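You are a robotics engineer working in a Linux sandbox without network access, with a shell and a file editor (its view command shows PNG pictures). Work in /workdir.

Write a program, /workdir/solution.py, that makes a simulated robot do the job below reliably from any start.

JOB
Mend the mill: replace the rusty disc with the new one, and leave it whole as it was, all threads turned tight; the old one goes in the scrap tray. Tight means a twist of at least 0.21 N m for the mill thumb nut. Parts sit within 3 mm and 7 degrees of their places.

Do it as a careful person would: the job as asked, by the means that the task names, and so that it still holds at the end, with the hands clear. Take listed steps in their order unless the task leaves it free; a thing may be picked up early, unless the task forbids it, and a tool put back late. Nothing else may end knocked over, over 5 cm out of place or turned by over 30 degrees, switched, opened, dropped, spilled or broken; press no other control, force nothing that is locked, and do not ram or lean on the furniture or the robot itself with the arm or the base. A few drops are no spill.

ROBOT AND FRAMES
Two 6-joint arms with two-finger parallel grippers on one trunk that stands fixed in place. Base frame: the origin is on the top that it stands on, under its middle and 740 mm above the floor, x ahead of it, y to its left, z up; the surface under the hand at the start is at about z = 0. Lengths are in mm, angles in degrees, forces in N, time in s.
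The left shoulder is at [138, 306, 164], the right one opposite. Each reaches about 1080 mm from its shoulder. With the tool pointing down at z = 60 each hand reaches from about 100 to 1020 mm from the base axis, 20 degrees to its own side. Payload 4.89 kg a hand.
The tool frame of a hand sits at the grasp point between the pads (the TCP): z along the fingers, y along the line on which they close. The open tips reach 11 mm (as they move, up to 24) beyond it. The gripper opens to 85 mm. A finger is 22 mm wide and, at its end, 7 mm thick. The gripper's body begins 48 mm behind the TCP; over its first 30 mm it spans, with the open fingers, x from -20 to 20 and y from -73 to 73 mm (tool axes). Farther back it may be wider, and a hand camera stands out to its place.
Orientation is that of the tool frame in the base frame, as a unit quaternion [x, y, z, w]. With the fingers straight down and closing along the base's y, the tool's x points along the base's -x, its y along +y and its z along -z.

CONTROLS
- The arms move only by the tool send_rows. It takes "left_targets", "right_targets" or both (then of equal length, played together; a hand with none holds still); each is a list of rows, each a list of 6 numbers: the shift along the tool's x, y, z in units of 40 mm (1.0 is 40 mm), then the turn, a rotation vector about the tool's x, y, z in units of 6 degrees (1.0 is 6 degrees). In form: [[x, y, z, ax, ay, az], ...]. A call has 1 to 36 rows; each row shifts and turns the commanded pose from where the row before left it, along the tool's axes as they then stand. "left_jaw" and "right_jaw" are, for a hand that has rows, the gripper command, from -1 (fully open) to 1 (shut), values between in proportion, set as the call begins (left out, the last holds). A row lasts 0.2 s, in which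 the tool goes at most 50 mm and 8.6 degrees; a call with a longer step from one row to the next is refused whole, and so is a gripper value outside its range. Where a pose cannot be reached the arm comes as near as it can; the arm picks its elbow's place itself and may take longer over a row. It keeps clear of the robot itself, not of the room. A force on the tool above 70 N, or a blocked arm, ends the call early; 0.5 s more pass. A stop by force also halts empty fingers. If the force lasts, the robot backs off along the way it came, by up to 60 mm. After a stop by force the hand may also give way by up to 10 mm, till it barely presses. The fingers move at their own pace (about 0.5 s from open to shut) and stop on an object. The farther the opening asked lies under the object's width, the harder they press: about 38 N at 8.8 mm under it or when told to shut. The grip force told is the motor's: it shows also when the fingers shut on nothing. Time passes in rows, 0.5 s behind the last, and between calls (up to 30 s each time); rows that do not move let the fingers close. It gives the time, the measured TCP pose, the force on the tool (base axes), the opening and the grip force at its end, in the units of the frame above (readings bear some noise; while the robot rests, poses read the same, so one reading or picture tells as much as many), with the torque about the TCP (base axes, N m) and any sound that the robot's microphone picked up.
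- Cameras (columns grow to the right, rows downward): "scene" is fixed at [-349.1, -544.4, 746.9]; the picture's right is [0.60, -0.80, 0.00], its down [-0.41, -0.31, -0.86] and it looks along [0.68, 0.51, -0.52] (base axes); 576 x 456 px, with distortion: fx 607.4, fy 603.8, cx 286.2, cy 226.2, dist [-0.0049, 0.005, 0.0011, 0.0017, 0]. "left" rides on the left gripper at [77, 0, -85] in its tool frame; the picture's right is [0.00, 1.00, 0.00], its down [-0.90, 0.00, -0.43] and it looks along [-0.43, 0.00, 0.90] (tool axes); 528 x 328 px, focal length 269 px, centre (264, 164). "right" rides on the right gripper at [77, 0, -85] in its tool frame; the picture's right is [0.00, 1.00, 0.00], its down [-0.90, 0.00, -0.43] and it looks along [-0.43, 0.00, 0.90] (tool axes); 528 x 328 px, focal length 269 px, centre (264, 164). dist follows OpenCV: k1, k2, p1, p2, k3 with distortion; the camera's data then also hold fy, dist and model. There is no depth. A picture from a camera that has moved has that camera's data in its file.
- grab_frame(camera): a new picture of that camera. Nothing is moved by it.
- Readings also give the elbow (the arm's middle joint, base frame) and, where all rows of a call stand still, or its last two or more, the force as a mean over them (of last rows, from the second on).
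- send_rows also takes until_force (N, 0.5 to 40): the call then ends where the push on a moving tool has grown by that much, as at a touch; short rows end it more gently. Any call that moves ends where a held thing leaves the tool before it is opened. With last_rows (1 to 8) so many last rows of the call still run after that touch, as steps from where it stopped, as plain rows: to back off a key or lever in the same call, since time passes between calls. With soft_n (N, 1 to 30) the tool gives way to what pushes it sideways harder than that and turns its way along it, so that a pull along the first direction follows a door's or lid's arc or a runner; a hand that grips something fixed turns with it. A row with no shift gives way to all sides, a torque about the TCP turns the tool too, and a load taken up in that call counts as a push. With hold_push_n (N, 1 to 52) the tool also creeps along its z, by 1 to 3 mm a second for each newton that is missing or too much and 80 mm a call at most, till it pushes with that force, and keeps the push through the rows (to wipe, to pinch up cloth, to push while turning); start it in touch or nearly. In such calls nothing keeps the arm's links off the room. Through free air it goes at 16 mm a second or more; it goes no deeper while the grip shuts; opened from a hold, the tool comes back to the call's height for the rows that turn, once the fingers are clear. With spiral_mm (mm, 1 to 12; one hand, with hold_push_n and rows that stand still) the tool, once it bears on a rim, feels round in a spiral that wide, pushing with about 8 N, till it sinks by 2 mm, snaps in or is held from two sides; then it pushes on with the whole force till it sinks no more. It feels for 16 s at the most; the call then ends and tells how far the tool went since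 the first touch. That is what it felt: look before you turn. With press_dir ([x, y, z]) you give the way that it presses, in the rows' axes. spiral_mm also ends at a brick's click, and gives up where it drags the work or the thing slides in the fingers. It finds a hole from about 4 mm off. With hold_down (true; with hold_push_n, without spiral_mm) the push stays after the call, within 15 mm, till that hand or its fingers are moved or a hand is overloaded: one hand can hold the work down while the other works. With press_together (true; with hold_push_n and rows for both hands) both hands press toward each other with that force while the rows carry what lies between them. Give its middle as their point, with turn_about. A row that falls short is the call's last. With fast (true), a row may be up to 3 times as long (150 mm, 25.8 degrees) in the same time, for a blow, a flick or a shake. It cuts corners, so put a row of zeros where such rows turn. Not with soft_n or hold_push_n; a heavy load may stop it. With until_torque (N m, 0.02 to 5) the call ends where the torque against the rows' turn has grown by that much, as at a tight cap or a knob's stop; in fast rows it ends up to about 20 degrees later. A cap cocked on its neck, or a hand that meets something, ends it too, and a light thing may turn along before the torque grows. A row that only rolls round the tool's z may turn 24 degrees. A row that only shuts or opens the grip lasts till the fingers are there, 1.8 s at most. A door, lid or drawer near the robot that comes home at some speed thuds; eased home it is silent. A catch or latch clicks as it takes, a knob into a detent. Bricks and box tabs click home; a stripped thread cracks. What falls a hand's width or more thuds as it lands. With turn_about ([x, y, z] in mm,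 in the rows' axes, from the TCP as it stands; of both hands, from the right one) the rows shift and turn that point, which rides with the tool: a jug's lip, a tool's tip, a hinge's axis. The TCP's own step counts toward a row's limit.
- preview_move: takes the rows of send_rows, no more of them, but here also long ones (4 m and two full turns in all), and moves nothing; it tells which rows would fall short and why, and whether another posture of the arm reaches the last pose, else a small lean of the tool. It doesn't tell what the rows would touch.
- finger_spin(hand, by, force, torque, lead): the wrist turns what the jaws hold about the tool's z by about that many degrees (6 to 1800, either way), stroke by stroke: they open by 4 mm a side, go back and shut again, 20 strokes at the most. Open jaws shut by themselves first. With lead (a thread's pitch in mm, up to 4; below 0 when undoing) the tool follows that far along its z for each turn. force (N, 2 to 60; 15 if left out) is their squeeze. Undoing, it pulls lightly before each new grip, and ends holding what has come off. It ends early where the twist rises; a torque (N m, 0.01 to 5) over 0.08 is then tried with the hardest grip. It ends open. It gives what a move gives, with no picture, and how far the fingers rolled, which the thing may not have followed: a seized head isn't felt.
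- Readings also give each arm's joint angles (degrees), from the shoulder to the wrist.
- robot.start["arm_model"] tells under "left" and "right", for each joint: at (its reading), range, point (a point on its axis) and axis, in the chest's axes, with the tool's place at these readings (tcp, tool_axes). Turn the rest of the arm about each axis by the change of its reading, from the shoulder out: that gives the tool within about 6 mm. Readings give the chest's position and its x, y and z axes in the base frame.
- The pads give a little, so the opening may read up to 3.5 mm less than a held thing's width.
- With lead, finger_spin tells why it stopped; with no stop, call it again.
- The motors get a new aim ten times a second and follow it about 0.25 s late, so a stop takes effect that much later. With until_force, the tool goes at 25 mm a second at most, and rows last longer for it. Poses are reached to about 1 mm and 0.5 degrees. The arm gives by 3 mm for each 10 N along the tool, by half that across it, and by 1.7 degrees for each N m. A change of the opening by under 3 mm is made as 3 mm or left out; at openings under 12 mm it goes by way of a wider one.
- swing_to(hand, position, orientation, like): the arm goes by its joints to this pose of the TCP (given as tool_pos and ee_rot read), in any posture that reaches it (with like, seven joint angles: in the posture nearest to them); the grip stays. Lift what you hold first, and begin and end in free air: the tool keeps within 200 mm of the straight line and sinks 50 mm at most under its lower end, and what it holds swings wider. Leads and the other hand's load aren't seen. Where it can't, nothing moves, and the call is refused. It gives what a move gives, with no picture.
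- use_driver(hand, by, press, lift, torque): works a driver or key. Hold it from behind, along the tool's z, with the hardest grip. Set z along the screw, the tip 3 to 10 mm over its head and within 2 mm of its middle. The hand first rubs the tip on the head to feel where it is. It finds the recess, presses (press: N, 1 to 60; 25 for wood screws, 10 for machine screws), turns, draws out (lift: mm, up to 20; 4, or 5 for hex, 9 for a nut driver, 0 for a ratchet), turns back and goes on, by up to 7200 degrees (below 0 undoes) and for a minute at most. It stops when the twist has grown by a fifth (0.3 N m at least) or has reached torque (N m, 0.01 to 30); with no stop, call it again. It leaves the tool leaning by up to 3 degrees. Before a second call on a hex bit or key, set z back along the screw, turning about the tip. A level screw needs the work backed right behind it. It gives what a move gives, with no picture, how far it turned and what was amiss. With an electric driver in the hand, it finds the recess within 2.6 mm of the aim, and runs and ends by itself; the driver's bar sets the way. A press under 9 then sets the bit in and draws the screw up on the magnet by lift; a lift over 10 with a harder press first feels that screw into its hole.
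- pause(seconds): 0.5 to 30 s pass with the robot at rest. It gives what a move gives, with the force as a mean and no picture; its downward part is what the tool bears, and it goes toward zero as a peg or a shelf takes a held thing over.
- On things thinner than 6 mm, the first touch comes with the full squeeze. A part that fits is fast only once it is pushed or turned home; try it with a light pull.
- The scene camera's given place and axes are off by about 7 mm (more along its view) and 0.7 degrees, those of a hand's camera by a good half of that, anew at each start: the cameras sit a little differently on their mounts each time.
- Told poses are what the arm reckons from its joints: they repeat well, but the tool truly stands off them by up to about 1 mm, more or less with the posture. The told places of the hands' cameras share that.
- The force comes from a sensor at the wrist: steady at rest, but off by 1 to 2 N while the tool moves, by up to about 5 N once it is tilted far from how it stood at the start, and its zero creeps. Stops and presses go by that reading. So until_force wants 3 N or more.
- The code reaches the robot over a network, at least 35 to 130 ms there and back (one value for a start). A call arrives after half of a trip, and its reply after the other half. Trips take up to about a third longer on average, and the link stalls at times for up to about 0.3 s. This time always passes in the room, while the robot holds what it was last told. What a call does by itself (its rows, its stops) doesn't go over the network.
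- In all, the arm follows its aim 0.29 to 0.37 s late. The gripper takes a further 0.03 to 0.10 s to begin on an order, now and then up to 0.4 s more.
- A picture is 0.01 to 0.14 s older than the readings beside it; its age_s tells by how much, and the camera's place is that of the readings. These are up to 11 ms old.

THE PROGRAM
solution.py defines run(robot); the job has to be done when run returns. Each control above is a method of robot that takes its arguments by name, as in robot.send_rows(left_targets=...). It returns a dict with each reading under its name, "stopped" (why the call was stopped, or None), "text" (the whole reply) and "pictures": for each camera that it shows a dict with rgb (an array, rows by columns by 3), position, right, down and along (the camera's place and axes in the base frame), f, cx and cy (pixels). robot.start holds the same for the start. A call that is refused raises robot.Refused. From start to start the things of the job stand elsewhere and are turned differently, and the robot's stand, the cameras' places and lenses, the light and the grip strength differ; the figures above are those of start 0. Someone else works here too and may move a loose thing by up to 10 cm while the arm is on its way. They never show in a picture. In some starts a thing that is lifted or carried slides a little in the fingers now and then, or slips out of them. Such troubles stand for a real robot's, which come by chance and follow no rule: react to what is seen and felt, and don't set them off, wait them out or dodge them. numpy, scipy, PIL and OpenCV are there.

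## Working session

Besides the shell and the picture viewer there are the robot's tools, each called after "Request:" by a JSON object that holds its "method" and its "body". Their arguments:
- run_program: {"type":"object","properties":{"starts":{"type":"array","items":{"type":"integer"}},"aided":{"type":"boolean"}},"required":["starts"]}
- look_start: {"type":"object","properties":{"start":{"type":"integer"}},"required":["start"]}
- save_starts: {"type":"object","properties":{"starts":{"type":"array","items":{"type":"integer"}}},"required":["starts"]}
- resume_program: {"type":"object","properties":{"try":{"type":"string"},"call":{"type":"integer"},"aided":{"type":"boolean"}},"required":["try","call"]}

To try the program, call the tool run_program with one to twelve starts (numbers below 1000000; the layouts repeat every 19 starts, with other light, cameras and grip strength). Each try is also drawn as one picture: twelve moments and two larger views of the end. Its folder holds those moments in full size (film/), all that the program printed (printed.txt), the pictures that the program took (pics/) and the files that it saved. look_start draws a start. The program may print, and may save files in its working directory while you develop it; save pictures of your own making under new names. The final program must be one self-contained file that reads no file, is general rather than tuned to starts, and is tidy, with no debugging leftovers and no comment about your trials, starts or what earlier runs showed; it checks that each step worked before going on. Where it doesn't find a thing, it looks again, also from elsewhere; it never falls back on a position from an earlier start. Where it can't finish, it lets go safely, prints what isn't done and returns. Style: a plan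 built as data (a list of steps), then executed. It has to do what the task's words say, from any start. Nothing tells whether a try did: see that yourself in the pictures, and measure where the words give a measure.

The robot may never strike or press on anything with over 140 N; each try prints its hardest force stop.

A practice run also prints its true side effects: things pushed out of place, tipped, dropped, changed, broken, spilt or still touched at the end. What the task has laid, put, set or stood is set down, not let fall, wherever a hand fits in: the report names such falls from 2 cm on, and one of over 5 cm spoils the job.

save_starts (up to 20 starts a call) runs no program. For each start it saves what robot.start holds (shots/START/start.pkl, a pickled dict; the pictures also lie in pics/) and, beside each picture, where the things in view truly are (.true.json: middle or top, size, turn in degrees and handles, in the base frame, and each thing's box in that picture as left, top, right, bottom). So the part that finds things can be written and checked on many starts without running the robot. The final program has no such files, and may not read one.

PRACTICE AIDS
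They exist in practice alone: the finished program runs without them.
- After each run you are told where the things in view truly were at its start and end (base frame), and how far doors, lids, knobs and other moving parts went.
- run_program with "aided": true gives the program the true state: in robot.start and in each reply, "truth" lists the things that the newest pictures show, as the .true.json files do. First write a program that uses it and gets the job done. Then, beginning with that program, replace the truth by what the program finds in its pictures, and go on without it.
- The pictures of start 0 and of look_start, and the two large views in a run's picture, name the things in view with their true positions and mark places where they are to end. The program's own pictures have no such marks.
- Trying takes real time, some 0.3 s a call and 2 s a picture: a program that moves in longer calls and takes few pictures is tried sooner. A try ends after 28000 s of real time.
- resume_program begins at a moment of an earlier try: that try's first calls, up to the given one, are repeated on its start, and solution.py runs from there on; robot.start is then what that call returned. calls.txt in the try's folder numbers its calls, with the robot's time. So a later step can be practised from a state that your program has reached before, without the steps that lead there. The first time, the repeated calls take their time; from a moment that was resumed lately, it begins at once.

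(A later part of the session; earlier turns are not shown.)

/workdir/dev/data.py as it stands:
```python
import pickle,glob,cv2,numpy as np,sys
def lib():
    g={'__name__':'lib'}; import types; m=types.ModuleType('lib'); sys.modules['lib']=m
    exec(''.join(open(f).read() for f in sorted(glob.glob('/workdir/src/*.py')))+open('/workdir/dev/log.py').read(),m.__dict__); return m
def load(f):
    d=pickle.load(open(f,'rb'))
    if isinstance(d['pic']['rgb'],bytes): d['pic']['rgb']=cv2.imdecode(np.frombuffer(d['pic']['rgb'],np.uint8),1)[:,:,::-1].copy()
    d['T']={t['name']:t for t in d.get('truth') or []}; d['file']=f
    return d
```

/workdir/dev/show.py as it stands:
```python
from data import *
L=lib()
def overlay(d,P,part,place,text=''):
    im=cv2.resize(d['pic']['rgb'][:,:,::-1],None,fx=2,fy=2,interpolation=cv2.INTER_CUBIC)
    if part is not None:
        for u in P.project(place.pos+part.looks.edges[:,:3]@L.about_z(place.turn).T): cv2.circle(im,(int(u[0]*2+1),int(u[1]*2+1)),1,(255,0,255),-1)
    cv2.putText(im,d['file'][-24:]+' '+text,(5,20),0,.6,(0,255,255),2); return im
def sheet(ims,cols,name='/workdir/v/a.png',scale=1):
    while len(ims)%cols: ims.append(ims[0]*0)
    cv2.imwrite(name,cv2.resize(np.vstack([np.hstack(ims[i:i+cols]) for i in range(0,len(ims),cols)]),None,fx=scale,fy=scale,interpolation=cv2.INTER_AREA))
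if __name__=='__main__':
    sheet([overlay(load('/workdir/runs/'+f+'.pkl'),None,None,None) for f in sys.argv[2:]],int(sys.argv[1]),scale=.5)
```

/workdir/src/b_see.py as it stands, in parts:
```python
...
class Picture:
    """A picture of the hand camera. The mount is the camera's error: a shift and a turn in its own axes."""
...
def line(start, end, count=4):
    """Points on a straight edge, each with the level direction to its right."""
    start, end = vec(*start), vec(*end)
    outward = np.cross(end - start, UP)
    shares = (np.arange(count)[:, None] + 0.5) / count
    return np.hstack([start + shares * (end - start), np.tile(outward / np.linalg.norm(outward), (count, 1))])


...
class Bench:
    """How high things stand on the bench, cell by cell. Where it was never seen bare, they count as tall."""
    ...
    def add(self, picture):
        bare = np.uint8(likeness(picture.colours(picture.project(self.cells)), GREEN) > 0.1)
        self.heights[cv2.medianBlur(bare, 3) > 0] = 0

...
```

View /workdir/v/f_crank.png

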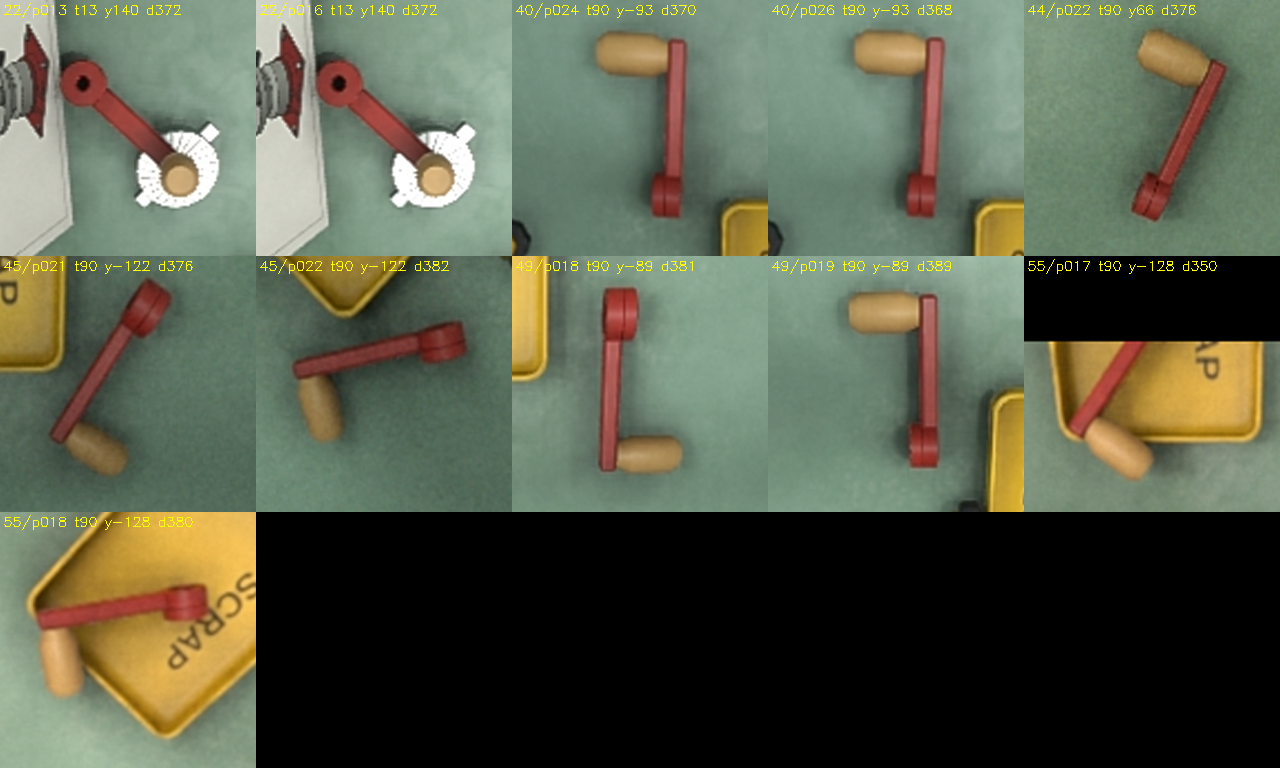

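View /workdir/v/f_hopper.png

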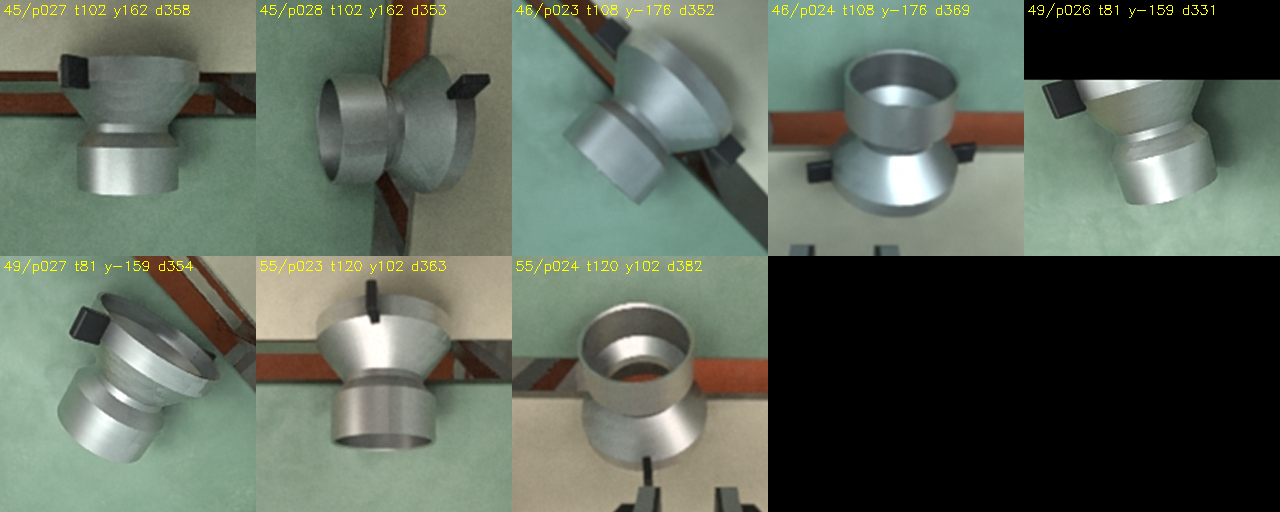

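View /workdir/v/f_auger.png

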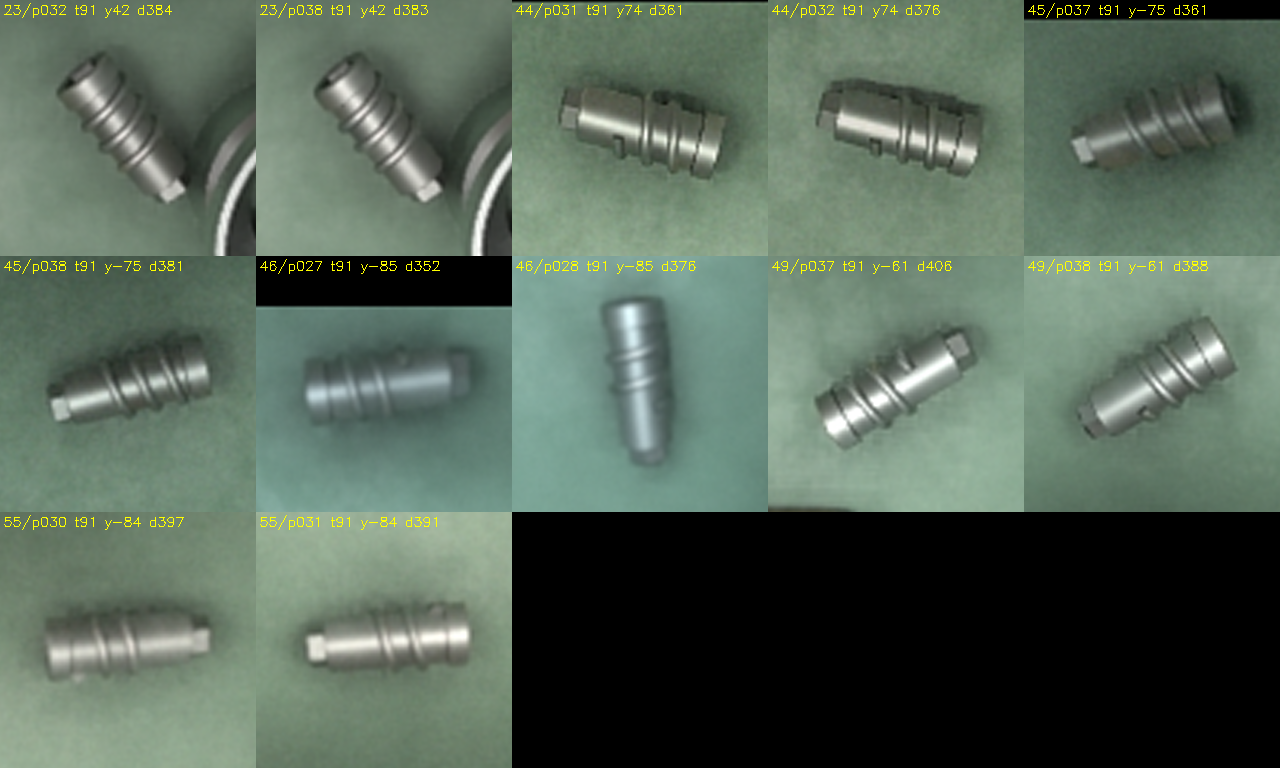

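View /workdir/v/f_nut.png

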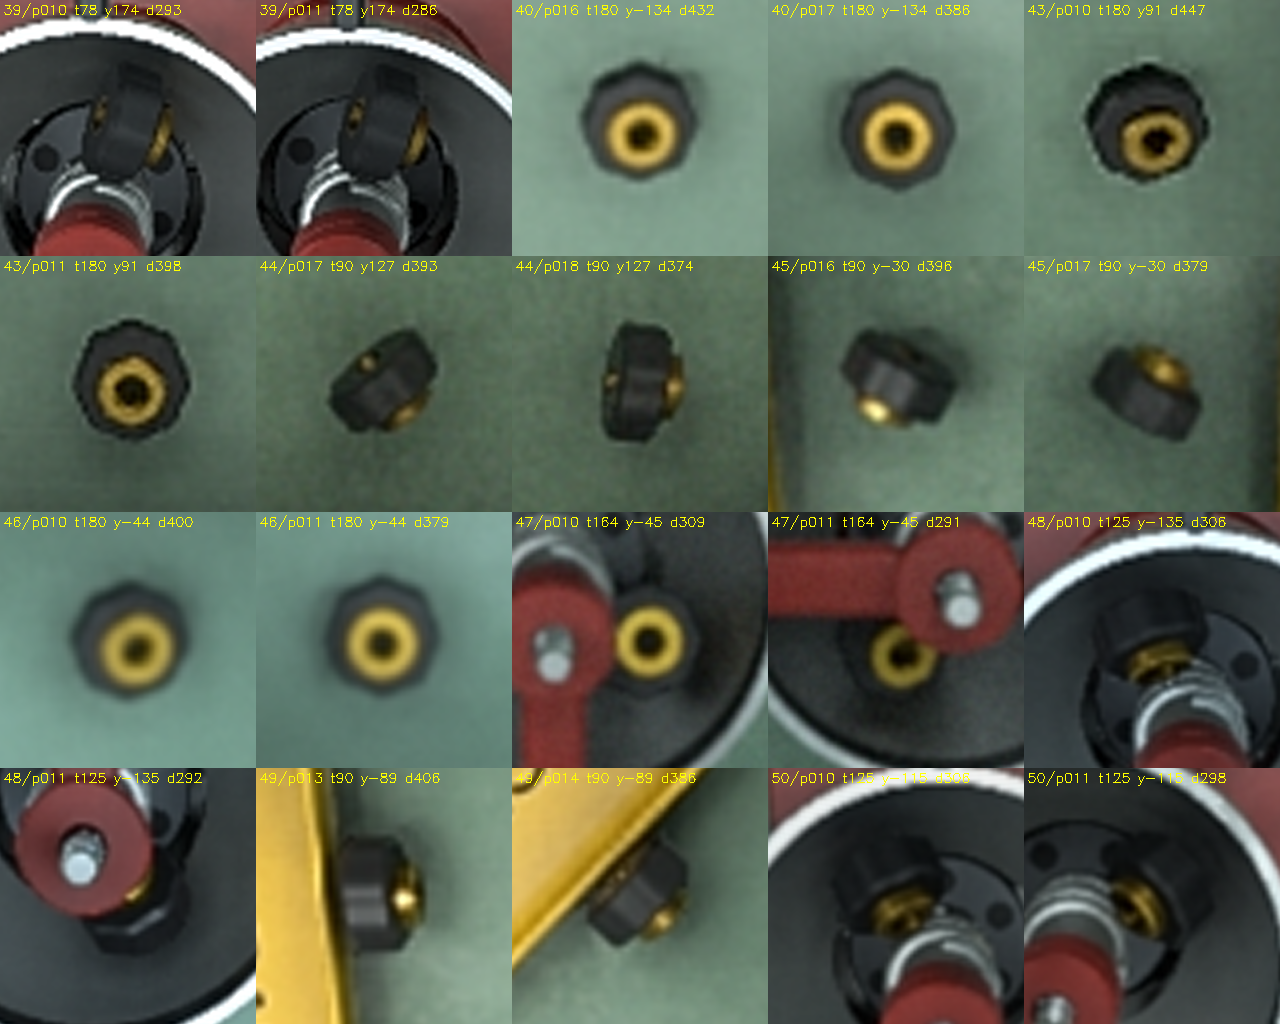

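```bash
cd /workdir/dev && cat > maps.py <<'E'
from show import *
ims=[]
for r in sys.argv[1:]:
    fs=sorted(glob.glob('/workdir/runs/%s/p*.pkl'%r)); D=[load(f) for f in fs[:10]]
    mount=D[-1]['mount']; mill=D[-1]['mill'][0]; B=L.Bench()
    for d in D[:9]: B.add(L.Picture(d['pic'],mount))
    h=B.heights; im=np.dstack([np.where(h==0,200,60)]*3).astype(np.uint8)
    ix=lambda p:(int((p[1]+700)/5),int((p[0]+100)/5))
    cv2.circle(im,ix(mill),3,(0,0,255),-1); cv2.circle(im,ix((60,420)),15,(255,0,0),1); cv2.circle(im,ix((60,-420)),15,(255,0,0),1)
    for k in (400,450): cv2.line(im,ix(mill+(k,-700,0)),ix(mill+(k,900,0)),(0,160,0),1)
    cv2.line(im,ix(mill+(-500,540,0)),ix(mill+(500,540,0)),(0,160,0),1)
    im=np.ascontiguousarray(im[::-1,::-1]); cv2.putText(im,r,(3,12),0,.4,(0,255,255),1); ims.append(im)
sheet(ims,4)
E
python maps.py 020_start19 020_start20 020_start21 020_start22 020_start24 020_start25 020_start26 020_start31 020_start32 020_start33 021_start46 021_start55
```

```text
(no output)
```

View /workdir/v/a.png

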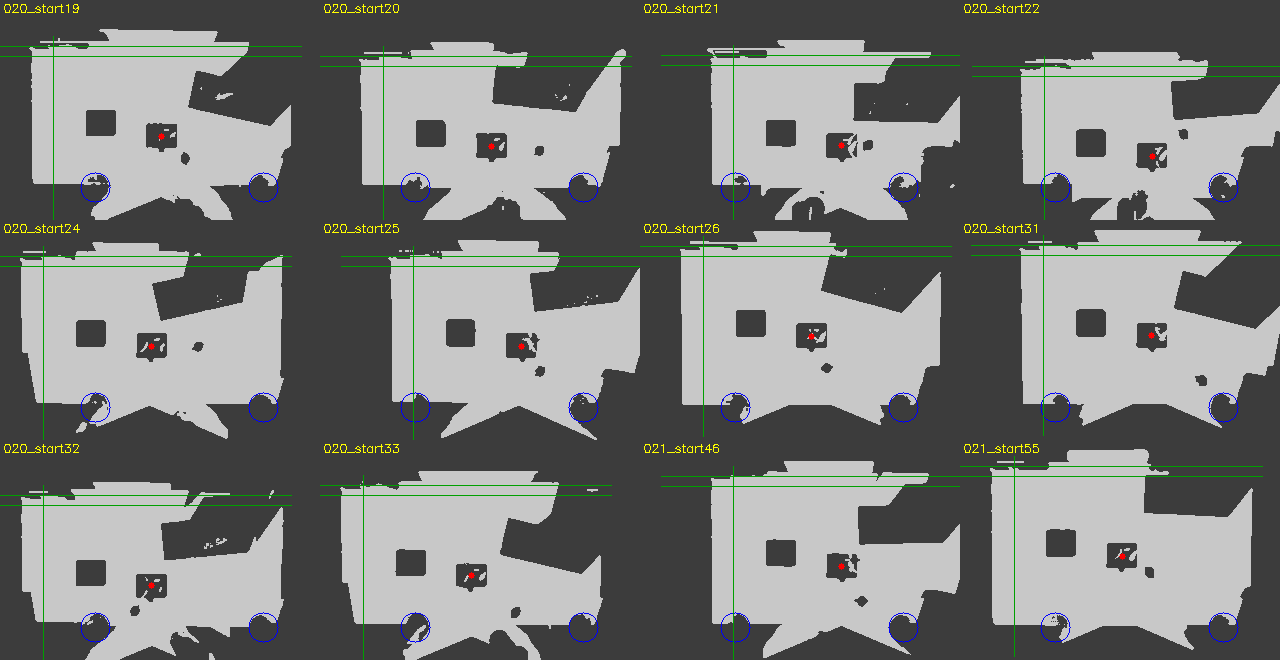

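```bash
cd /workdir && ls && ls src dev runs | head -150 && wc -l src/*.py dev/*.py && cat src/a_arm.py
```

```text
dev
old
pics
runs
shots
solution.py
src
start0
v
dev:
aid.py
cal.py
chk.py
col.py
comp.py
data.py
e1.py
e10.py
e11.py
e12.py
e13.py
e14.py
e2.py
e3.py
e4.py
e5.py
e6.py
e7.py
e8.py
e9.py
exp_drop.py
fallen.py
kin.py
loc.py
log.py
maps.py
mont.py
p1.py
rect.py
show.py
sl.py
spots.py
tints.py
tr.py
turn.py
xlib.py
zoom.py

runs:
002_start0
003_start0
004_start0
005_start0
006_start0
007_start0
008_start0
009_start0
010_start0
011_start0
012_start0
013_start0
014_start0
015_start0
015_start12
015_start13
015_start14
015_start15
015_start2
015_start3
015_start4
015_start7
015_start9
016_start12
016_start13
016_start14
016_start4
017_start0
017_start12
018_start1
018_start10
018_start11
018_start13
018_start14
018_start2
018_start3
018_start4
018_start5
018_start6
018_start7
018_start9
019_start13
019_start3
020_start19
020_start20
020_start21
020_start22
020_start23
020_start24
020_start25
020_start26
020_start31
020_start32
020_start33
020_start34
021_start38
021_start39
021_start40
021_start43
021_start44
021_start45
021_start46
021_start47
021_start48
021_start49
021_start50
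021_start55

src:
a_arm.py
b_see.py
c_parts.py
d_job.py
   214 src/a_arm.py
   260 src/b_see.py
   149 src/c_parts.py
   494 src/d_job.py
    14 dev/aid.py
    14 dev/cal.py
     6 dev/chk.py
    17 dev/col.py
    25 dev/comp.py
     9 dev/data.py
    16 dev/e1.py
    44 dev/e10.py
    32 dev/e11.py
    20 dev/e12.py
    29 dev/e13.py
    23 dev/e14.py
    22 dev/e2.py
    23 dev/e3.py
    11 dev/e4.py
    32 dev/e5.py
    29 dev/e6.py
    40 dev/e7.py
    32 dev/e8.py
    13 dev/e9.py
    52 dev/exp_drop.py
    13 dev/fallen.py
    36 dev/kin.py
    26 dev/loc.py
    81 dev/log.py
    13 dev/maps.py
    11 dev/mont.py
    26 dev/p1.py
    17 dev/rect.py
    12 dev/show.py
    24 dev/sl.py
    31 dev/spots.py
    22 dev/tints.py
     5 dev/tr.py
    21 dev/turn.py
    65 dev/xlib.py
    16 dev/zoom.py
  2039 total
"""Mend the corn mill: swap its rusty disc for the new one and build it up again.

The left arm does the work and sees with its hand camera; the right arm keeps out of the way.
Lengths are in mm, angles in degrees, forces in N, all in the base frame unless said otherwise.
"""
import math
from dataclasses import dataclass, replace

import cv2
import numpy as np
from scipy.optimize import least_squares
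from scipy.spatial.transform import Rotation

UP = np.array([0.0, 0.0, 1.0])
FINGERS_DOWN = np.diag([-1.0, 1.0, -1.0])


class Trouble(Exception):
    """A step did not work out."""


def vec(x, y, z=0.0):
    return np.array([x, y, z], float)


def apart(one, other):
    """The level distance between points."""
    return np.linalg.norm((one - other)[..., :2], axis=-1)


def about_z(angle):
    return Rotation.from_euler("z", angle, degrees=True).as_matrix()


def about_y(angle):
    return Rotation.from_euler("y", angle, degrees=True).as_matrix()


def nearest(angle, to, period):
    """The angle that equals `angle` up to whole periods and lies nearest to `to`."""
    return angle + period * round((to - angle) / period)


# ---------------------------------------------------------------- moving

@dataclass(frozen=True)
class Pose:
    """A hand pose: fingers down, leant towards the camera's side, then turned about the vertical."""
    pos: np.ndarray
    yaw: float = 0.0
    lean: float = 0.0

    @staticmethod
    def of(pos, rot):
        yaw = math.degrees(math.atan2(-rot[0, 1], rot[1, 1]))
        fingers = about_z(-yaw) @ rot[:, 2]
        return Pose(pos, yaw, math.degrees(math.atan2(fingers[0], -fingers[2])))

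    @property
    def rot(self):
        return about_z(self.yaw) @ about_y(-self.lean) @ FINGERS_DOWN

    def raised(self, by):
        return replace(self, pos=self.pos + by * UP)

    def at_height(self, z):
        return self.raised(z - self.pos[2])


class Arm:
    """One arm. Rows count from the commanded pose, so that pose is tracked here as the aim."""
    STILL = [0.0] * 6

    def __init__(self, robot, side):
        self.robot, self.side = robot, side
        self.reply = robot.start
        self.base = vec(*robot.start["arm_model"][side]["point"][0]) + robot.start["chest position"]
        self.least_width = 0    # fingers that close further have lost what they held
        self.trust_readings()

    def reading(self, name):
        return np.array(self.reply[f"{self.side}_{name}"], float)

    @property
    def pos(self):
        return self.reading("tool_pos")

    @property
    def rot(self):
        return Rotation.from_quat(self.reading("ee_rot")).as_matrix()

    @property
    def width(self):
        return float(self.reading("width"))

    @property
    def twist(self):
        return float(self.reading("torque")[2])

    @property
    def pose(self):
        """The pose as measured."""
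        return Pose.of(self.pos, self.rot)

    @property
    def aim(self):
        """The pose as commanded."""
        return Pose.of(self.aim_pos, self.aim_rot)

    @property
    def wind(self):
        """How far the last joint stands from the middle of its range."""
        return float(self.reading("joint angles")[-1])

    def bearing(self, pos):
        return math.degrees(math.atan2(pos[1] - self.base[1], pos[0] - self.base[0]))

    def trust_readings(self):
        self.aim_pos, self.aim_rot = self.pos, self.rot

    def send(self, rows, **options):
        """Plays rows; tells whether they ran to their end."""
        try:
            self.reply = self.robot.send_rows(**{f"{self.side}_targets": rows}, **options)
        except self.robot.Refused as refusal:
            raise Trouble(f"a move was refused: {refusal}") from refusal
        if self.width < self.least_width:
            self.least_width = 0
            self.trust_readings()
            raise Trouble("the part slipped out of the fingers")
        return not self.reply["stopped"] and not any("out of reach" in key for key in self.reply)

    def way_to(self, target, step, start=None):
        """The poses on the straight way to the target, one for each row, turning so that the wrist unwinds."""
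        start = start or self.aim
        shift, lean = target.pos - start.pos, target.lean - start.lean
        yaw = nearest(target.yaw - start.yaw, self.bearing(target.pos) - self.bearing(start.pos) - self.wind, 360)
        count = max(1, math.ceil(np.linalg.norm(shift) / step), math.ceil(math.hypot(yaw, lean) / 7))
        return [Pose(start.pos + share * shift, start.yaw + share * yaw, start.lean + share * lean)
                for share in np.arange(1, count + 1) / count]

    def rows_along(self, way):
        rows, pos, rot = [], self.aim_pos, self.aim_rot
        for pose in way:
            turn = Rotation.from_matrix(rot.T @ pose.rot).as_rotvec(degrees=True)
            rows.append(np.r_[rot.T @ (pose.pos - pos) / 40, turn / 6].tolist())
            pos, rot = pose.pos, pose.rot
        return rows

    def follow(self, way, **options):
        """Follows the poses; tells whether it got to the last one."""
        for first in range(0, len(way), 36):
            piece = way[first:first + 36]
            start, end = self.aim_pos, piece[-1]
            if not self.send(self.rows_along(piece), **options):
                self.trust_readings()
                line = end.pos - start
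                if "until_force" in options and self.reply["stopped"] and line.any():
                    self.aim_pos = start + line * (self.pos - start).dot(line) / line.dot(line)
                    self.aim_rot = end.rot
                return False
            self.aim_pos, self.aim_rot = end.pos, end.rot
        return True

    def move(self, target):
        """Goes through free air."""
        if not self.follow(self.way_to(target, 35)):
            raise Trouble(f"the {self.side} arm was stopped on its way")
        drift = Rotation.from_matrix(self.aim_rot.T @ self.rot).as_rotvec()
        self.aim_pos = self.aim_pos + 0.4 * (self.pos - self.aim_pos)
        self.aim_rot = self.aim_rot @ Rotation.from_rotvec(0.4 * drift).as_matrix()

    def settle(self, target):
        """Goes through free air, and corrects until the readings agree with the target."""
        self.move(target)
        for _ in range(2):
            if apart(self.pos, target.pos) > 0.55:
                self.aim_pos = self.pos
                self.move(target)

    def feel(self, target, force, step=4):
        """Goes slowly towards the target; tells whether it met something first."""
        return not self.follow(self.way_to(target, step), until_force=force)

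    def roll(self, angle, sink=0.0, step=22.5, **options):
        """Turns about the fingers' axis, anticlockwise from above; tells whether it ran to its end."""
        count = math.ceil(abs(angle) / step)
        done = self.send([[0, 0, sink / count / 40, 0, 0, -angle / count / 6]] * count, **options)
        if done:
            self.aim_pos = self.aim_pos + sink * self.aim_rot[:, 2]
            self.aim_rot = self.aim_rot @ about_z(-angle)
        else:
            self.trust_readings()
        return done

    def spiral(self, radius, force):
        """Feels round for the hole, pushing straight down."""
        self.send([self.STILL] * 3, hold_push_n=force, spiral_mm=radius, press_dir=(self.rot.T @ -UP).tolist())
        self.trust_readings()

    def jaws(self, opening):
        self.least_width = 0
        self.send([self.STILL] * 2, **{f"{self.side}_jaw": 1 - 2 * opening / 85})

    def can_pass(self, poses):
        """Whether the arm reaches all the way through these poses."""
        way = []
        for pose in poses:
            way += self.way_to(pose, 40, way[-1] if way else None)[2::3] + [pose]
        try:
            reply = self.robot.preview_move(**{f"{self.side}_targets": self.rows_along(way)})
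        except self.robot.Refused:
            return False
        return "every row is in reach" in reply["text"]
```

```bash
cd /workdir && cat src/b_see.py
```

```text
# ---------------------------------------------------------------- seeing

@dataclass(frozen=True)
class Place:
    """Where a part is: the middle of its underside, and its turn about the vertical."""
    pos: np.ndarray
    turn: float = 0.0

    def raised(self, by):
        return replace(self, pos=self.pos + by * UP)

    def turned_near(self, turn, period):
        return replace(self, turn=nearest(self.turn, turn, period))


# Colours against the bench's own, as logs of red/green, blue/green and brightness: (middle, spread).
GREEN = ((0, 0, -0.2), (0.05, 0.045, 0.8))
DARK = ((0.14, 0.125, -0.8), (0.06, 0.055, 0.5))
HOLE = ((0.08, 0.06, -1.9), (0.15, 0.12, 0.55))
STEEL = ((0.16, 0.105, 0.2), (0.07, 0.05, 0.5))
RED = ((0.85, 0.06, -0.7), (0.22, 0.08, 0.55))
TAN = ((0.38, -0.25, 0.05), (0.08, 0.13, 0.45))
BRASS = ((0.31, -0.33, -0.5), (0.1, 0.2, 0.55))
YELLOW = ((0.39, -0.8, 0), (0.09, 0.42, 0.55))
RUST = ((0.55, -0.15, -0.55), (0.09, 0.09, 0.45))

# How the outside of an edge compares with its inside.
LIGHTER, DARKER, EITHER = 1, -1, 0


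def likeness(colours, tint):
    return np.exp(-0.5 * (((colours - np.float32(tint[0])) / np.float32(tint[1])) ** 2).sum(axis=-1))


class Picture:
    """A picture of the hand camera. The mount is the camera's error: a shift and a turn in its own axes."""

    def __init__(self, shot, mount):
        self.told = np.array(shot["position"], float), np.column_stack([shot["right"], shot["down"], shot["along"]])
        self.focal, self.centre = shot["f"], np.array([shot["cx"], shot["cy"]], float)
        logs = np.log(cv2.GaussianBlur(shot["rgb"].astype(np.float32), (0, 0), 0.8) + 12)
        colour = np.dstack([logs[..., 0] - logs[..., 1], logs[..., 2] - logs[..., 1], logs[..., 1]])
        red, blue = colour[..., 0], colour[..., 1]
        greenish = (red + blue < -0.25) & (red < -0.1) & (blue > -0.3)
        self.colour = colour - np.float32(np.median(colour[greenish], axis=0) if greenish.any() else (-0.22, -0.12, 5))
        self.remount(mount)

    def remount(self, mount):
        position, axes = self.told
        self.position = position + axes @ mount[:3]
        self.axes = axes @ Rotation.from_rotvec(mount[3:], degrees=True).as_matrix()

    @property
    def target(self):
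        """The point of the bench in the middle of the picture."""
        return self.position - self.axes[:, 2] * self.position[2] / self.axes[2, 2]

    def local(self, points):
        return (points - self.position) @ self.axes

    def project(self, points):
        local = self.local(points)
        return local[..., :2] / np.maximum(local[..., 2:], 1.0) * self.focal + self.centre

    def colours(self, pixels):
        """The colours at these pixels; beyond the picture's border they are NaN."""
        return cv2.remap(self.colour, pixels.astype(np.float32), None, cv2.INTER_LINEAR,
                         borderMode=cv2.BORDER_CONSTANT, borderValue=(np.nan,) * 3)


def ring(radius, z, count=24, x=0.0, y=0.0):
    """Points on a level circle, each with its outward direction."""
    angles = (np.arange(count) + 0.5) * 2 * np.pi / count
    outward = np.column_stack([np.cos(angles), np.sin(angles), np.zeros(count)])
    return np.hstack([vec(x, y, z) + radius * outward, outward])


def line(start, end, count=4):
    """Points on a straight edge, each with the level direction to its right."""
    start, end = vec(*start), vec(*end)
    outward = np.cross(end - start, UP)
    shares = (np.arange(count)[:, None] + 0.5) / count
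    return np.hstack([start + shares * (end - start), np.tile(outward / np.linalg.norm(outward), (count, 1))])


def polygon(sides, radius, z, count=3):
    """The sides of a regular polygon with a corner along x."""
    corners = [about_z(360 * k / sides) @ vec(radius, 0, z) for k in range(sides + 1)]
    return np.vstack([line(a, b, count) for a, b in zip(corners, corners[1:])])


def tabs(half_width, inner, outer, z):
    """The outlines of two tabs that stand out along +y and -y."""
    corners = [(half_width, inner, z), (half_width, outer, z), (-half_width, outer, z), (-half_width, inner, z)]
    one = np.vstack([line(a, b) for a, b in zip(corners, corners[1:])])
    return np.vstack([one, one * [-1, -1, 1, -1, -1, 1]])


class Looks:
    """What a part looks like, in its own frame.

    edges: its upper edges; skirt: its lower edges, which count where they face the camera;
    core: coloured patches that are alike at any turn; marks: those that tell its turn.
    """

    def __init__(self, edges, core, marks=(), skirt=()):
        self.edges = np.vstack([points for _, points in [*edges, *skirt]])
        self.shades = np.concatenate([[shade] * len(points) for shade, points in [*edges, *skirt]])
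        self.on_skirt = np.arange(len(self.edges)) >= sum(len(points) for _, points in edges)
        self.core, self.patches = core, [*core, *marks]
        self.middle = (self.edges[:, :3].min(axis=0) + self.edges[:, :3].max(axis=0)) / 2 * (1, 1, 0)
        self.radius = float(apart(self.edges[:, :3], self.middle).max())

    def sharpness(self, picture, pos, rot):
        """For each pose, how clearly the picture shows the edges there, from 0 to 1."""
        points = pos[:, None] + self.edges[:, :3] @ rot.transpose(0, 2, 1)
        outward = self.edges[:, 3:] @ rot.transpose(0, 2, 1)
        pixels = picture.project(points)
        across = picture.project(points + outward) - pixels
        across /= np.linalg.norm(across, axis=-1, keepdims=True) + 1e-9
        step = np.nan_to_num(picture.colours(pixels + across) - picture.colours(pixels - across))
        contrast = np.linalg.norm(step * np.float32((1.5, 1.5, 1)), axis=-1) * (step[..., 2] * self.shades >= 0)
        shown = ~self.on_skirt | (((picture.position - points) * outward).sum(axis=-1).mean(axis=0) > 15)
        return (contrast / (contrast + 0.25))[:, shown].mean(axis=1)

    @staticmethod
    def tint(picture, pos, rot, patches):
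        """For each pose, how well the picture's colours match the patches there, from 0 to 1."""
        matches = [np.nan_to_num(likeness(picture.colours(picture.project(
            pos[:, None] + points[:, :3] @ rot.transpose(0, 2, 1))), tint)).mean(axis=1) for tint, points in patches]
        return np.exp(np.log(np.array(matches) + 0.05).mean(axis=0))

    def match(self, picture, places, weight):
        """Edges and colours together, for rows of x, y, z and turn."""
        pos, rot = places[:, :3], about_z(places[:, 3:])
        return self.sharpness(picture, pos, rot) + weight * self.tint(picture, pos, rot, self.patches)

    def quality(self, picture, place):
        """High only where both the edges and the colours are there."""
        pos, rot = place.pos[None], about_z(place.turn)[None]
        return float((self.sharpness(picture, pos, rot) * self.tint(picture, pos, rot, self.patches))[0])


def lattice(*axes):
    return np.stack(np.meshgrid(*axes, indexing="ij"), axis=-1).reshape(-1, len(axes)).astype(float)


def climb(score, start, steps, rounds=5):
    """Looks for the best score on ever finer lattices round the start."""
    pattern = lattice(*[step * np.arange(-2, 3) if step else [0] for step in steps])
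    for _ in range(rounds):
        tries = start + pattern
        start = tries[score(tries).argmax()]
        pattern = pattern / 2
    return start


def locate(picture, part, near, reach, depth_step=0):
    """The part's likeliest place within reach of a point at its height, and how well it matches there."""
    looks = part.looks
    cell = float(np.clip(np.linalg.norm(near - picture.position) / 90, reach / 85, 6))
    span = cell * np.arange(-math.ceil(reach / cell), math.ceil(reach / cell) + 1)
    spots = near + lattice(span, span, [0])
    rough = looks.tint(picture, spots, np.eye(3)[None], looks.core).reshape(len(span), -1)
    peaks = np.flatnonzero(rough == cv2.dilate(rough, np.ones((5, 5))))
    found = []
    for peak in peaks[np.argsort(-rough.flat[peaks])[:6]]:
        shifts = cell * 0.5 * np.arange(-3, 4)
        tries = np.r_[spots[peak], 0] + lattice(shifts, shifts, [0], np.arange(0, part.period, 5))
        best = tries[looks.match(picture, tries, 1).argmax()]
        best = climb(lambda places: looks.match(picture, places, 0.2), best, (cell / 2, cell / 2, depth_step, 2))
        found.append(Place(best[:3], best[3]))
    return max(((place, looks.quality(picture, place)) for place in found), key=lambda find: find[1])


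def calibrate(pictures, mill):
    """Finds the camera's mount error and the mill's true place from views of the nut and the hopper on it."""
    def fit_at(mount):
        pictures[0].remount(mount)
        return locate(pictures[0], HOPPER, mill.pos + HOPPER.seat * UP, 18)[1]

    mount = max(lattice([0], [0], np.arange(-24, 25, 4), [0], [0], [0]), key=fit_at)
    for reach in (18, 6, 4):
        sights = []
        for picture in pictures:
            picture.remount(mount)
            nut, _ = locate(picture, NUT, mill.pos + NUT.seat * UP, reach)
            hopper, _ = locate(picture, HOPPER, mill.pos + HOPPER.seat * UP, reach, depth_step=2)
            sights.append((picture, picture.project(nut.pos + NUT.height * UP),
                           picture.local(hopper.pos + HOPPER.height * UP), hopper.turn))

        def misses(guess):
            result = [guess[:3] / 20, guess[3:6] / 3, guess[8:] / 6]
            for view, nut_pixel, rim_middle, _ in sights:
                view.remount(guess[:6])
                result.append(view.project(vec(*guess[6:8], NUT.seat + NUT.height)) - nut_pixel)
                rim = vec(*(guess[6:8] + guess[8:]), HOPPER.seat + HOPPER.height)
                result.append((view.local(rim) - rim_middle) * (1.5, 1.5, 0.5))
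            return np.concatenate(result)

        fit = least_squares(misses, np.r_[mount, mill.pos[:2], 0, 0], loss="soft_l1", f_scale=0.4)
        mount = fit.x[:6]
        mill = Place(vec(*fit.x[6:8]), float(np.median([nearest(sight[3], mill.turn, 180) for sight in sights])))
    return mount, mill, float(np.percentile(np.abs(fit.fun), 80))


def slide_of(picture, part, place, pose):
    """How much higher a held part lies than the hand should have it. It may be shifted and pitched as well."""
    level = about_z(pose.yaw)

    def score(slides):
        pitch = level @ about_y(slides[:, 2:]) @ level.T
        pos = pose.pos + pitch @ (place.pos - pose.pos) + slides[:, :2] @ np.array([level[:, 0], UP])
        rot = pitch @ about_z(place.turn)
        looks = part.looks
        return (looks.sharpness(picture, pos, rot) + 0.3 * looks.tint(picture, pos, rot, looks.patches)
                - 0.004 * slides[:, 0] ** 2 - 0.0015 * np.abs(slides[:, 2]))

    tries = lattice((-1, 0, 1), np.arange(-30, 9, 0.75), np.arange(-18, 19, 3))
    return climb(score, tries[score(tries).argmax()], (0.5, 0.5, 1.5), rounds=3)[1]


class Bench:
    """How high things stand on the bench, cell by cell. Where it was never seen bare, they count as tall."""
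    CELL = 5

    def __init__(self):
        xs, ys = np.arange(-100, 1000, self.CELL), np.arange(-700, 900, self.CELL)
        self.cells = lattice(xs, ys, [0]).reshape(len(xs), len(ys), 3)
        self.heights = np.full(self.cells.shape[:2], np.inf, np.float32)

    def add(self, picture):
        bare = np.uint8(likeness(picture.colours(picture.project(self.cells)), GREEN) > 0.1)
        self.heights[cv2.medianBlur(bare, 3) > 0] = 0

    def cap(self, pos, radius, height):
        """Notes that nothing round this point is higher than that."""
        self.heights[(apart(self.cells, pos) < radius) & (self.heights > height)] = height

    def block(self, pos, radius):
        self.heights[apart(self.cells, pos) < radius] = np.inf

    def room(self, balls, shifts, places):
        """For each shift of these balls (middle, radius), their least gap to what reaches up to them.

        The parts at the given places are in the way as well.
        """
        heights = cv2.morphologyEx(self.heights, cv2.MORPH_OPEN, np.ones((3, 3)))
        for part, place in places.items():
            covered = apart(self.cells, place.pos + about_z(place.turn) @ part.looks.middle) < part.looks.radius + 3
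            heights[covered] = np.maximum(heights[covered], place.pos[2] + part.height)
        gaps = []
        for middle, radius in balls:
            low = np.uint8(heights <= max(middle[2] - radius, 0))
            index = np.rint((shifts + middle - self.cells[0, 0])[..., :2] / self.CELL).astype(int)
            index = index.clip(0, np.array(low.shape) - 1)
            gaps.append(self.CELL * cv2.distanceTransform(low, cv2.DIST_L2, 5)[index[..., 0], index[..., 1]] - radius)
        return np.min(gaps, axis=0)
```

```bash
cd /workdir && cat src/c_parts.py
```

```text
# ---------------------------------------------------------------- the parts

@dataclass(frozen=True, eq=False)
class Grip:
    """How a part is held: the hand's pose in the part's frame, and how unwelcome that is."""
    offset: np.ndarray
    yaw: float
    lean: float = 0.0
    cost: float = 0.0

    def pose(self, place):
        return Pose(place.pos + about_z(place.turn) @ self.offset, place.turn + self.yaw, self.lean)

    def place(self, pose):
        turn = pose.yaw - self.yaw
        return Place(pose.pos - about_z(turn) @ self.offset, turn)


@dataclass(frozen=True, eq=False)
class Part:
    name: str
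    looks: Looks
    height: float
    period: float          # it is alike after this turn
    sure: float            # a match of this quality is the part
    doubt: float = 1.5     # its turn is seen to within this
    seat: float = 0        # height of its underside on the mill
    key: float = 0         # how far it stays up there when it is turned wrongly
    spins: bool = False    # on the mill nothing holds it to its turn
    width: float = 0       # between the fingers
    opening: float = 0     # of the fingers on the way to it
    on_mill: tuple = ()    # the grips that fit on the mill, the better one first
    on_bench: tuple = ()   # further grips, for where it lies awkwardly
    aside: tuple = (0, 0)  # where it is best laid down, from the mill, if there is room


def hand_balls(pose, opening):
    """Balls round the fingertips, the knuckles, the camera, the gripper's body and the wrist."""
    tip = opening / 2 + 4
    balls = [(0, tip, 8, 14), (0, -tip, 8, 14), (0, 52, -60, 25), (0, -52, -60, 25),
             (77, 0, -85, 35), (0, 0, -120, 48), (0, 0, -242, 70)]
    return [(pose.pos + pose.rot @ ball[:3], ball[3]) for ball in balls]


def upright_grips(offset, *yaws, cost=0):
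    return tuple(Grip(offset, yaw, cost=cost) for yaw in yaws)


def rim_grip(yaw, lean, cost=0):
    """The fingertips on a disc's rim, just above its underside."""
    slant = math.radians(abs(lean))
    offset = vec(-0.15 * lean, 0, 2 + 19.7 * math.cos(slant) + 11 * math.sin(slant))
    return Grip(about_z(yaw) @ offset, yaw, lean, cost)


def hopper_top(z):
    return [(DARKER, ring(58, z, 48)), (LIGHTER, ring(55, z, 48)), (LIGHTER, tabs(4, 59, 80, z))]


def crank_arm(z):
    return [(RED, line((0, -20, z + 14), (0, -60, z + 14), 8)), (TAN, ring(5, z + 46, 8, y=-80))]


def disc_looks(tint):
    return Looks(
        edges=[(EITHER, ring(28, 16, 32)), (LIGHTER, ring(4.8, 16, 10)), (EITHER, tabs(4.7, 28.5, 37, 11))],
        skirt=[(EITHER, ring(28, 0))],
        core=[(tint, ring(10, 16, 8)), (tint, ring(23, 16, 12)), (GREEN, ring(38, 12, 14))],
        marks=[(tint, np.vstack([ring(2, 11, 3, y=32.5), ring(2, 11, 3, y=-32.5)]))])


# The hand leans on the mill's discs, so that the spindle passes beside the gripper's body.
LEANING_GRIPS = (rim_grip(-90, 33), rim_grip(90, 33))
RIM_GRIPS = tuple(rim_grip(side + skew, lean, 20 + 0.3 * abs(lean) + 0.6 * abs(skew))
                  for side in (90, -90) for skew in (0, 30, -30) for lean in (0, 20, -20))
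TRAY_CORNERS = [(65, -75, 25), (65, 75, 25), (-65, 75, 25), (-65, -75, 25), (65, -75, 25)]

NUT = Part(
    "thumb nut",
    Looks(edges=[(LIGHTER, ring(4.2, 18, 16)), (DARKER, ring(5.9, 18, 16)), (EITHER, polygon(8, 15.5, 18))],
          skirt=[(LIGHTER, ring(15, 0, 16))],
          core=[(BRASS, ring(5, 18, 8)), (DARK, ring(11, 18, 10))]),
    height=18, period=45, sure=0.23, doubt=23, seat=162, width=29.5, opening=55, aside=(190, 370),
    on_mill=upright_grips(vec(0, 0, 26), 67.5), on_bench=upright_grips(vec(0, 0, 26), -22.5, -112.5, 157.5, cost=20))
CRANK = Part(
    "crank",
    Looks(edges=[(EITHER, ring(14.5, 18)), (LIGHTER, ring(5.2, 18, 10)), (EITHER, ring(7.8, 52, 10, y=-80)),
                 (EITHER, line((8, -62, 14), (8, -18, 14), 10)), (EITHER, line((-8, -18, 14), (-8, -62, 14), 10))],
          core=[(RED, ring(10, 18, 10)), (GREEN, ring(22, 18, 10))],
          marks=crank_arm(0)),
    height=52, period=360, sure=0.25, seat=144, key=9, spins=True, width=28.8, opening=55, aside=(90, 180),
    on_mill=upright_grips(vec(0, 0, 27), 90), on_bench=upright_grips(vec(0, 0, 27), -90, cost=20))
HOPPER = Part(
    "hopper",
    Looks(edges=hopper_top(100),
          core=[(STEEL, ring(56.5, 100)), (DARK, ring(44, 100, 16)), (GREEN, ring(68, 100, 16))],
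          marks=[(DARK, np.vstack([line((0, 62, 100), (0, 78, 100)), line((0, -62, 100), (0, -78, 100))]))]),
    height=100, period=180, sure=0.2, seat=39, width=8, opening=35, aside=(310, 470),
    on_mill=upright_grips(vec(0, 69.5, 100), 90),
    on_bench=upright_grips(vec(0, 69.5, 100), -90, cost=20) + upright_grips(vec(0, -69.5, 100), -90, cost=20))
AUGER = Part(
    "auger",
    Looks(edges=[(LIGHTER, ring(4.3, 75)), (EITHER, polygon(6, 8.7, 75))],
          core=[(HOLE, ring(1.5, 75, 5)), (STEEL, ring(6.5, 75, 10)), (GREEN, ring(20, 70, 10))]),
    height=75, period=60, sure=0.3, doubt=30, seat=78, key=9, width=29.9, opening=60, aside=(150, 490),
    on_mill=upright_grips(vec(0, 0, 67.5), -90), on_bench=upright_grips(vec(0, 0, 67.5), 0, 90, 180, cost=20))
RUNNER = Part(
    "runner",
    Looks(edges=[(EITHER, ring(28, 16, 32)), (LIGHTER, ring(4.3, 25, 10)), (EITHER, polygon(6, 9.2, 25, 2)),
                 *[(LIGHTER, ring(4.3, 16, 6, x, y)) for x, y in ring(21, 0, 6)[:, :2]]],
          skirt=[(LIGHTER, ring(28, 0))],
          core=[(DARK, ring(13, 16, 8)), (DARK, ring(25, 16, 12)), (GREEN, ring(38, 12, 14)),
                (HOLE, ring(1.5, 25, 4))]),
    height=25, period=60, sure=0.23, seat=62, spins=True, width=56, opening=72, aside=(210, 200),
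    on_mill=LEANING_GRIPS, on_bench=RIM_GRIPS)
OLD_DISC = Part(
    "rusty disc", disc_looks(RUST),
    height=16, period=180, sure=0.2, seat=46, key=10, width=56, opening=72, aside=(320, 200),
    on_mill=LEANING_GRIPS, on_bench=RIM_GRIPS)
NEW_DISC = replace(OLD_DISC, name="new disc", looks=disc_looks(STEEL), sure=0.28)
TRAY = Part(
    "scrap tray",
    Looks(edges=[(EITHER, line(a, b, 10)) for a, b in zip(TRAY_CORNERS, TRAY_CORNERS[1:])],
          core=[(YELLOW, ring(40, 25, 12)), (YELLOW, ring(60, 25)), (GREEN, ring(105, 25))]),
    height=25, period=180, sure=0.25)
MILL = Part(
    "mill",
    Looks(edges=hopper_top(139),
          core=[(STEEL, ring(56.5, 139)), (DARK, ring(44, 139, 16)), (DARK, ring(11, 180, 8)),
                (GREEN, ring(85, 139, 12))],
          marks=crank_arm(144)),
    height=180, period=360, sure=0.15)

STACK = (OLD_DISC, RUNNER, AUGER, HOPPER, CRANK, NUT)
SPINDLE_TOP = 178
HOUSING_TOP = 56
CLEAR_HEIGHT = 290     # above all that stands on the bench
TRAY_FLOOR = 4
PITCH = 1.25
THREAD = 6 * PITCH     # the loose nut rests this far above its seat
STROKE = 270           # of the wrist, on the nut
TIGHT = 0.33           # N m, with a margin over what the job asks
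ATTEMPTS = 6

WIDE_VIEWS = [Pose(vec(330, -150, 430), 0, -15), Pose(vec(330, 250, 430), 0, -15)]
BENCH_VIEWS = [vec(170, 150, 430), vec(170, 400, 430), vec(0, -100, 430)]    # from the mill
RIGHT_ARM_WAY = [Pose(vec(480, -480, 480), -10), Pose(vec(330, -800, 480), -55), Pose(vec(60, -880, 480), -90)]
```

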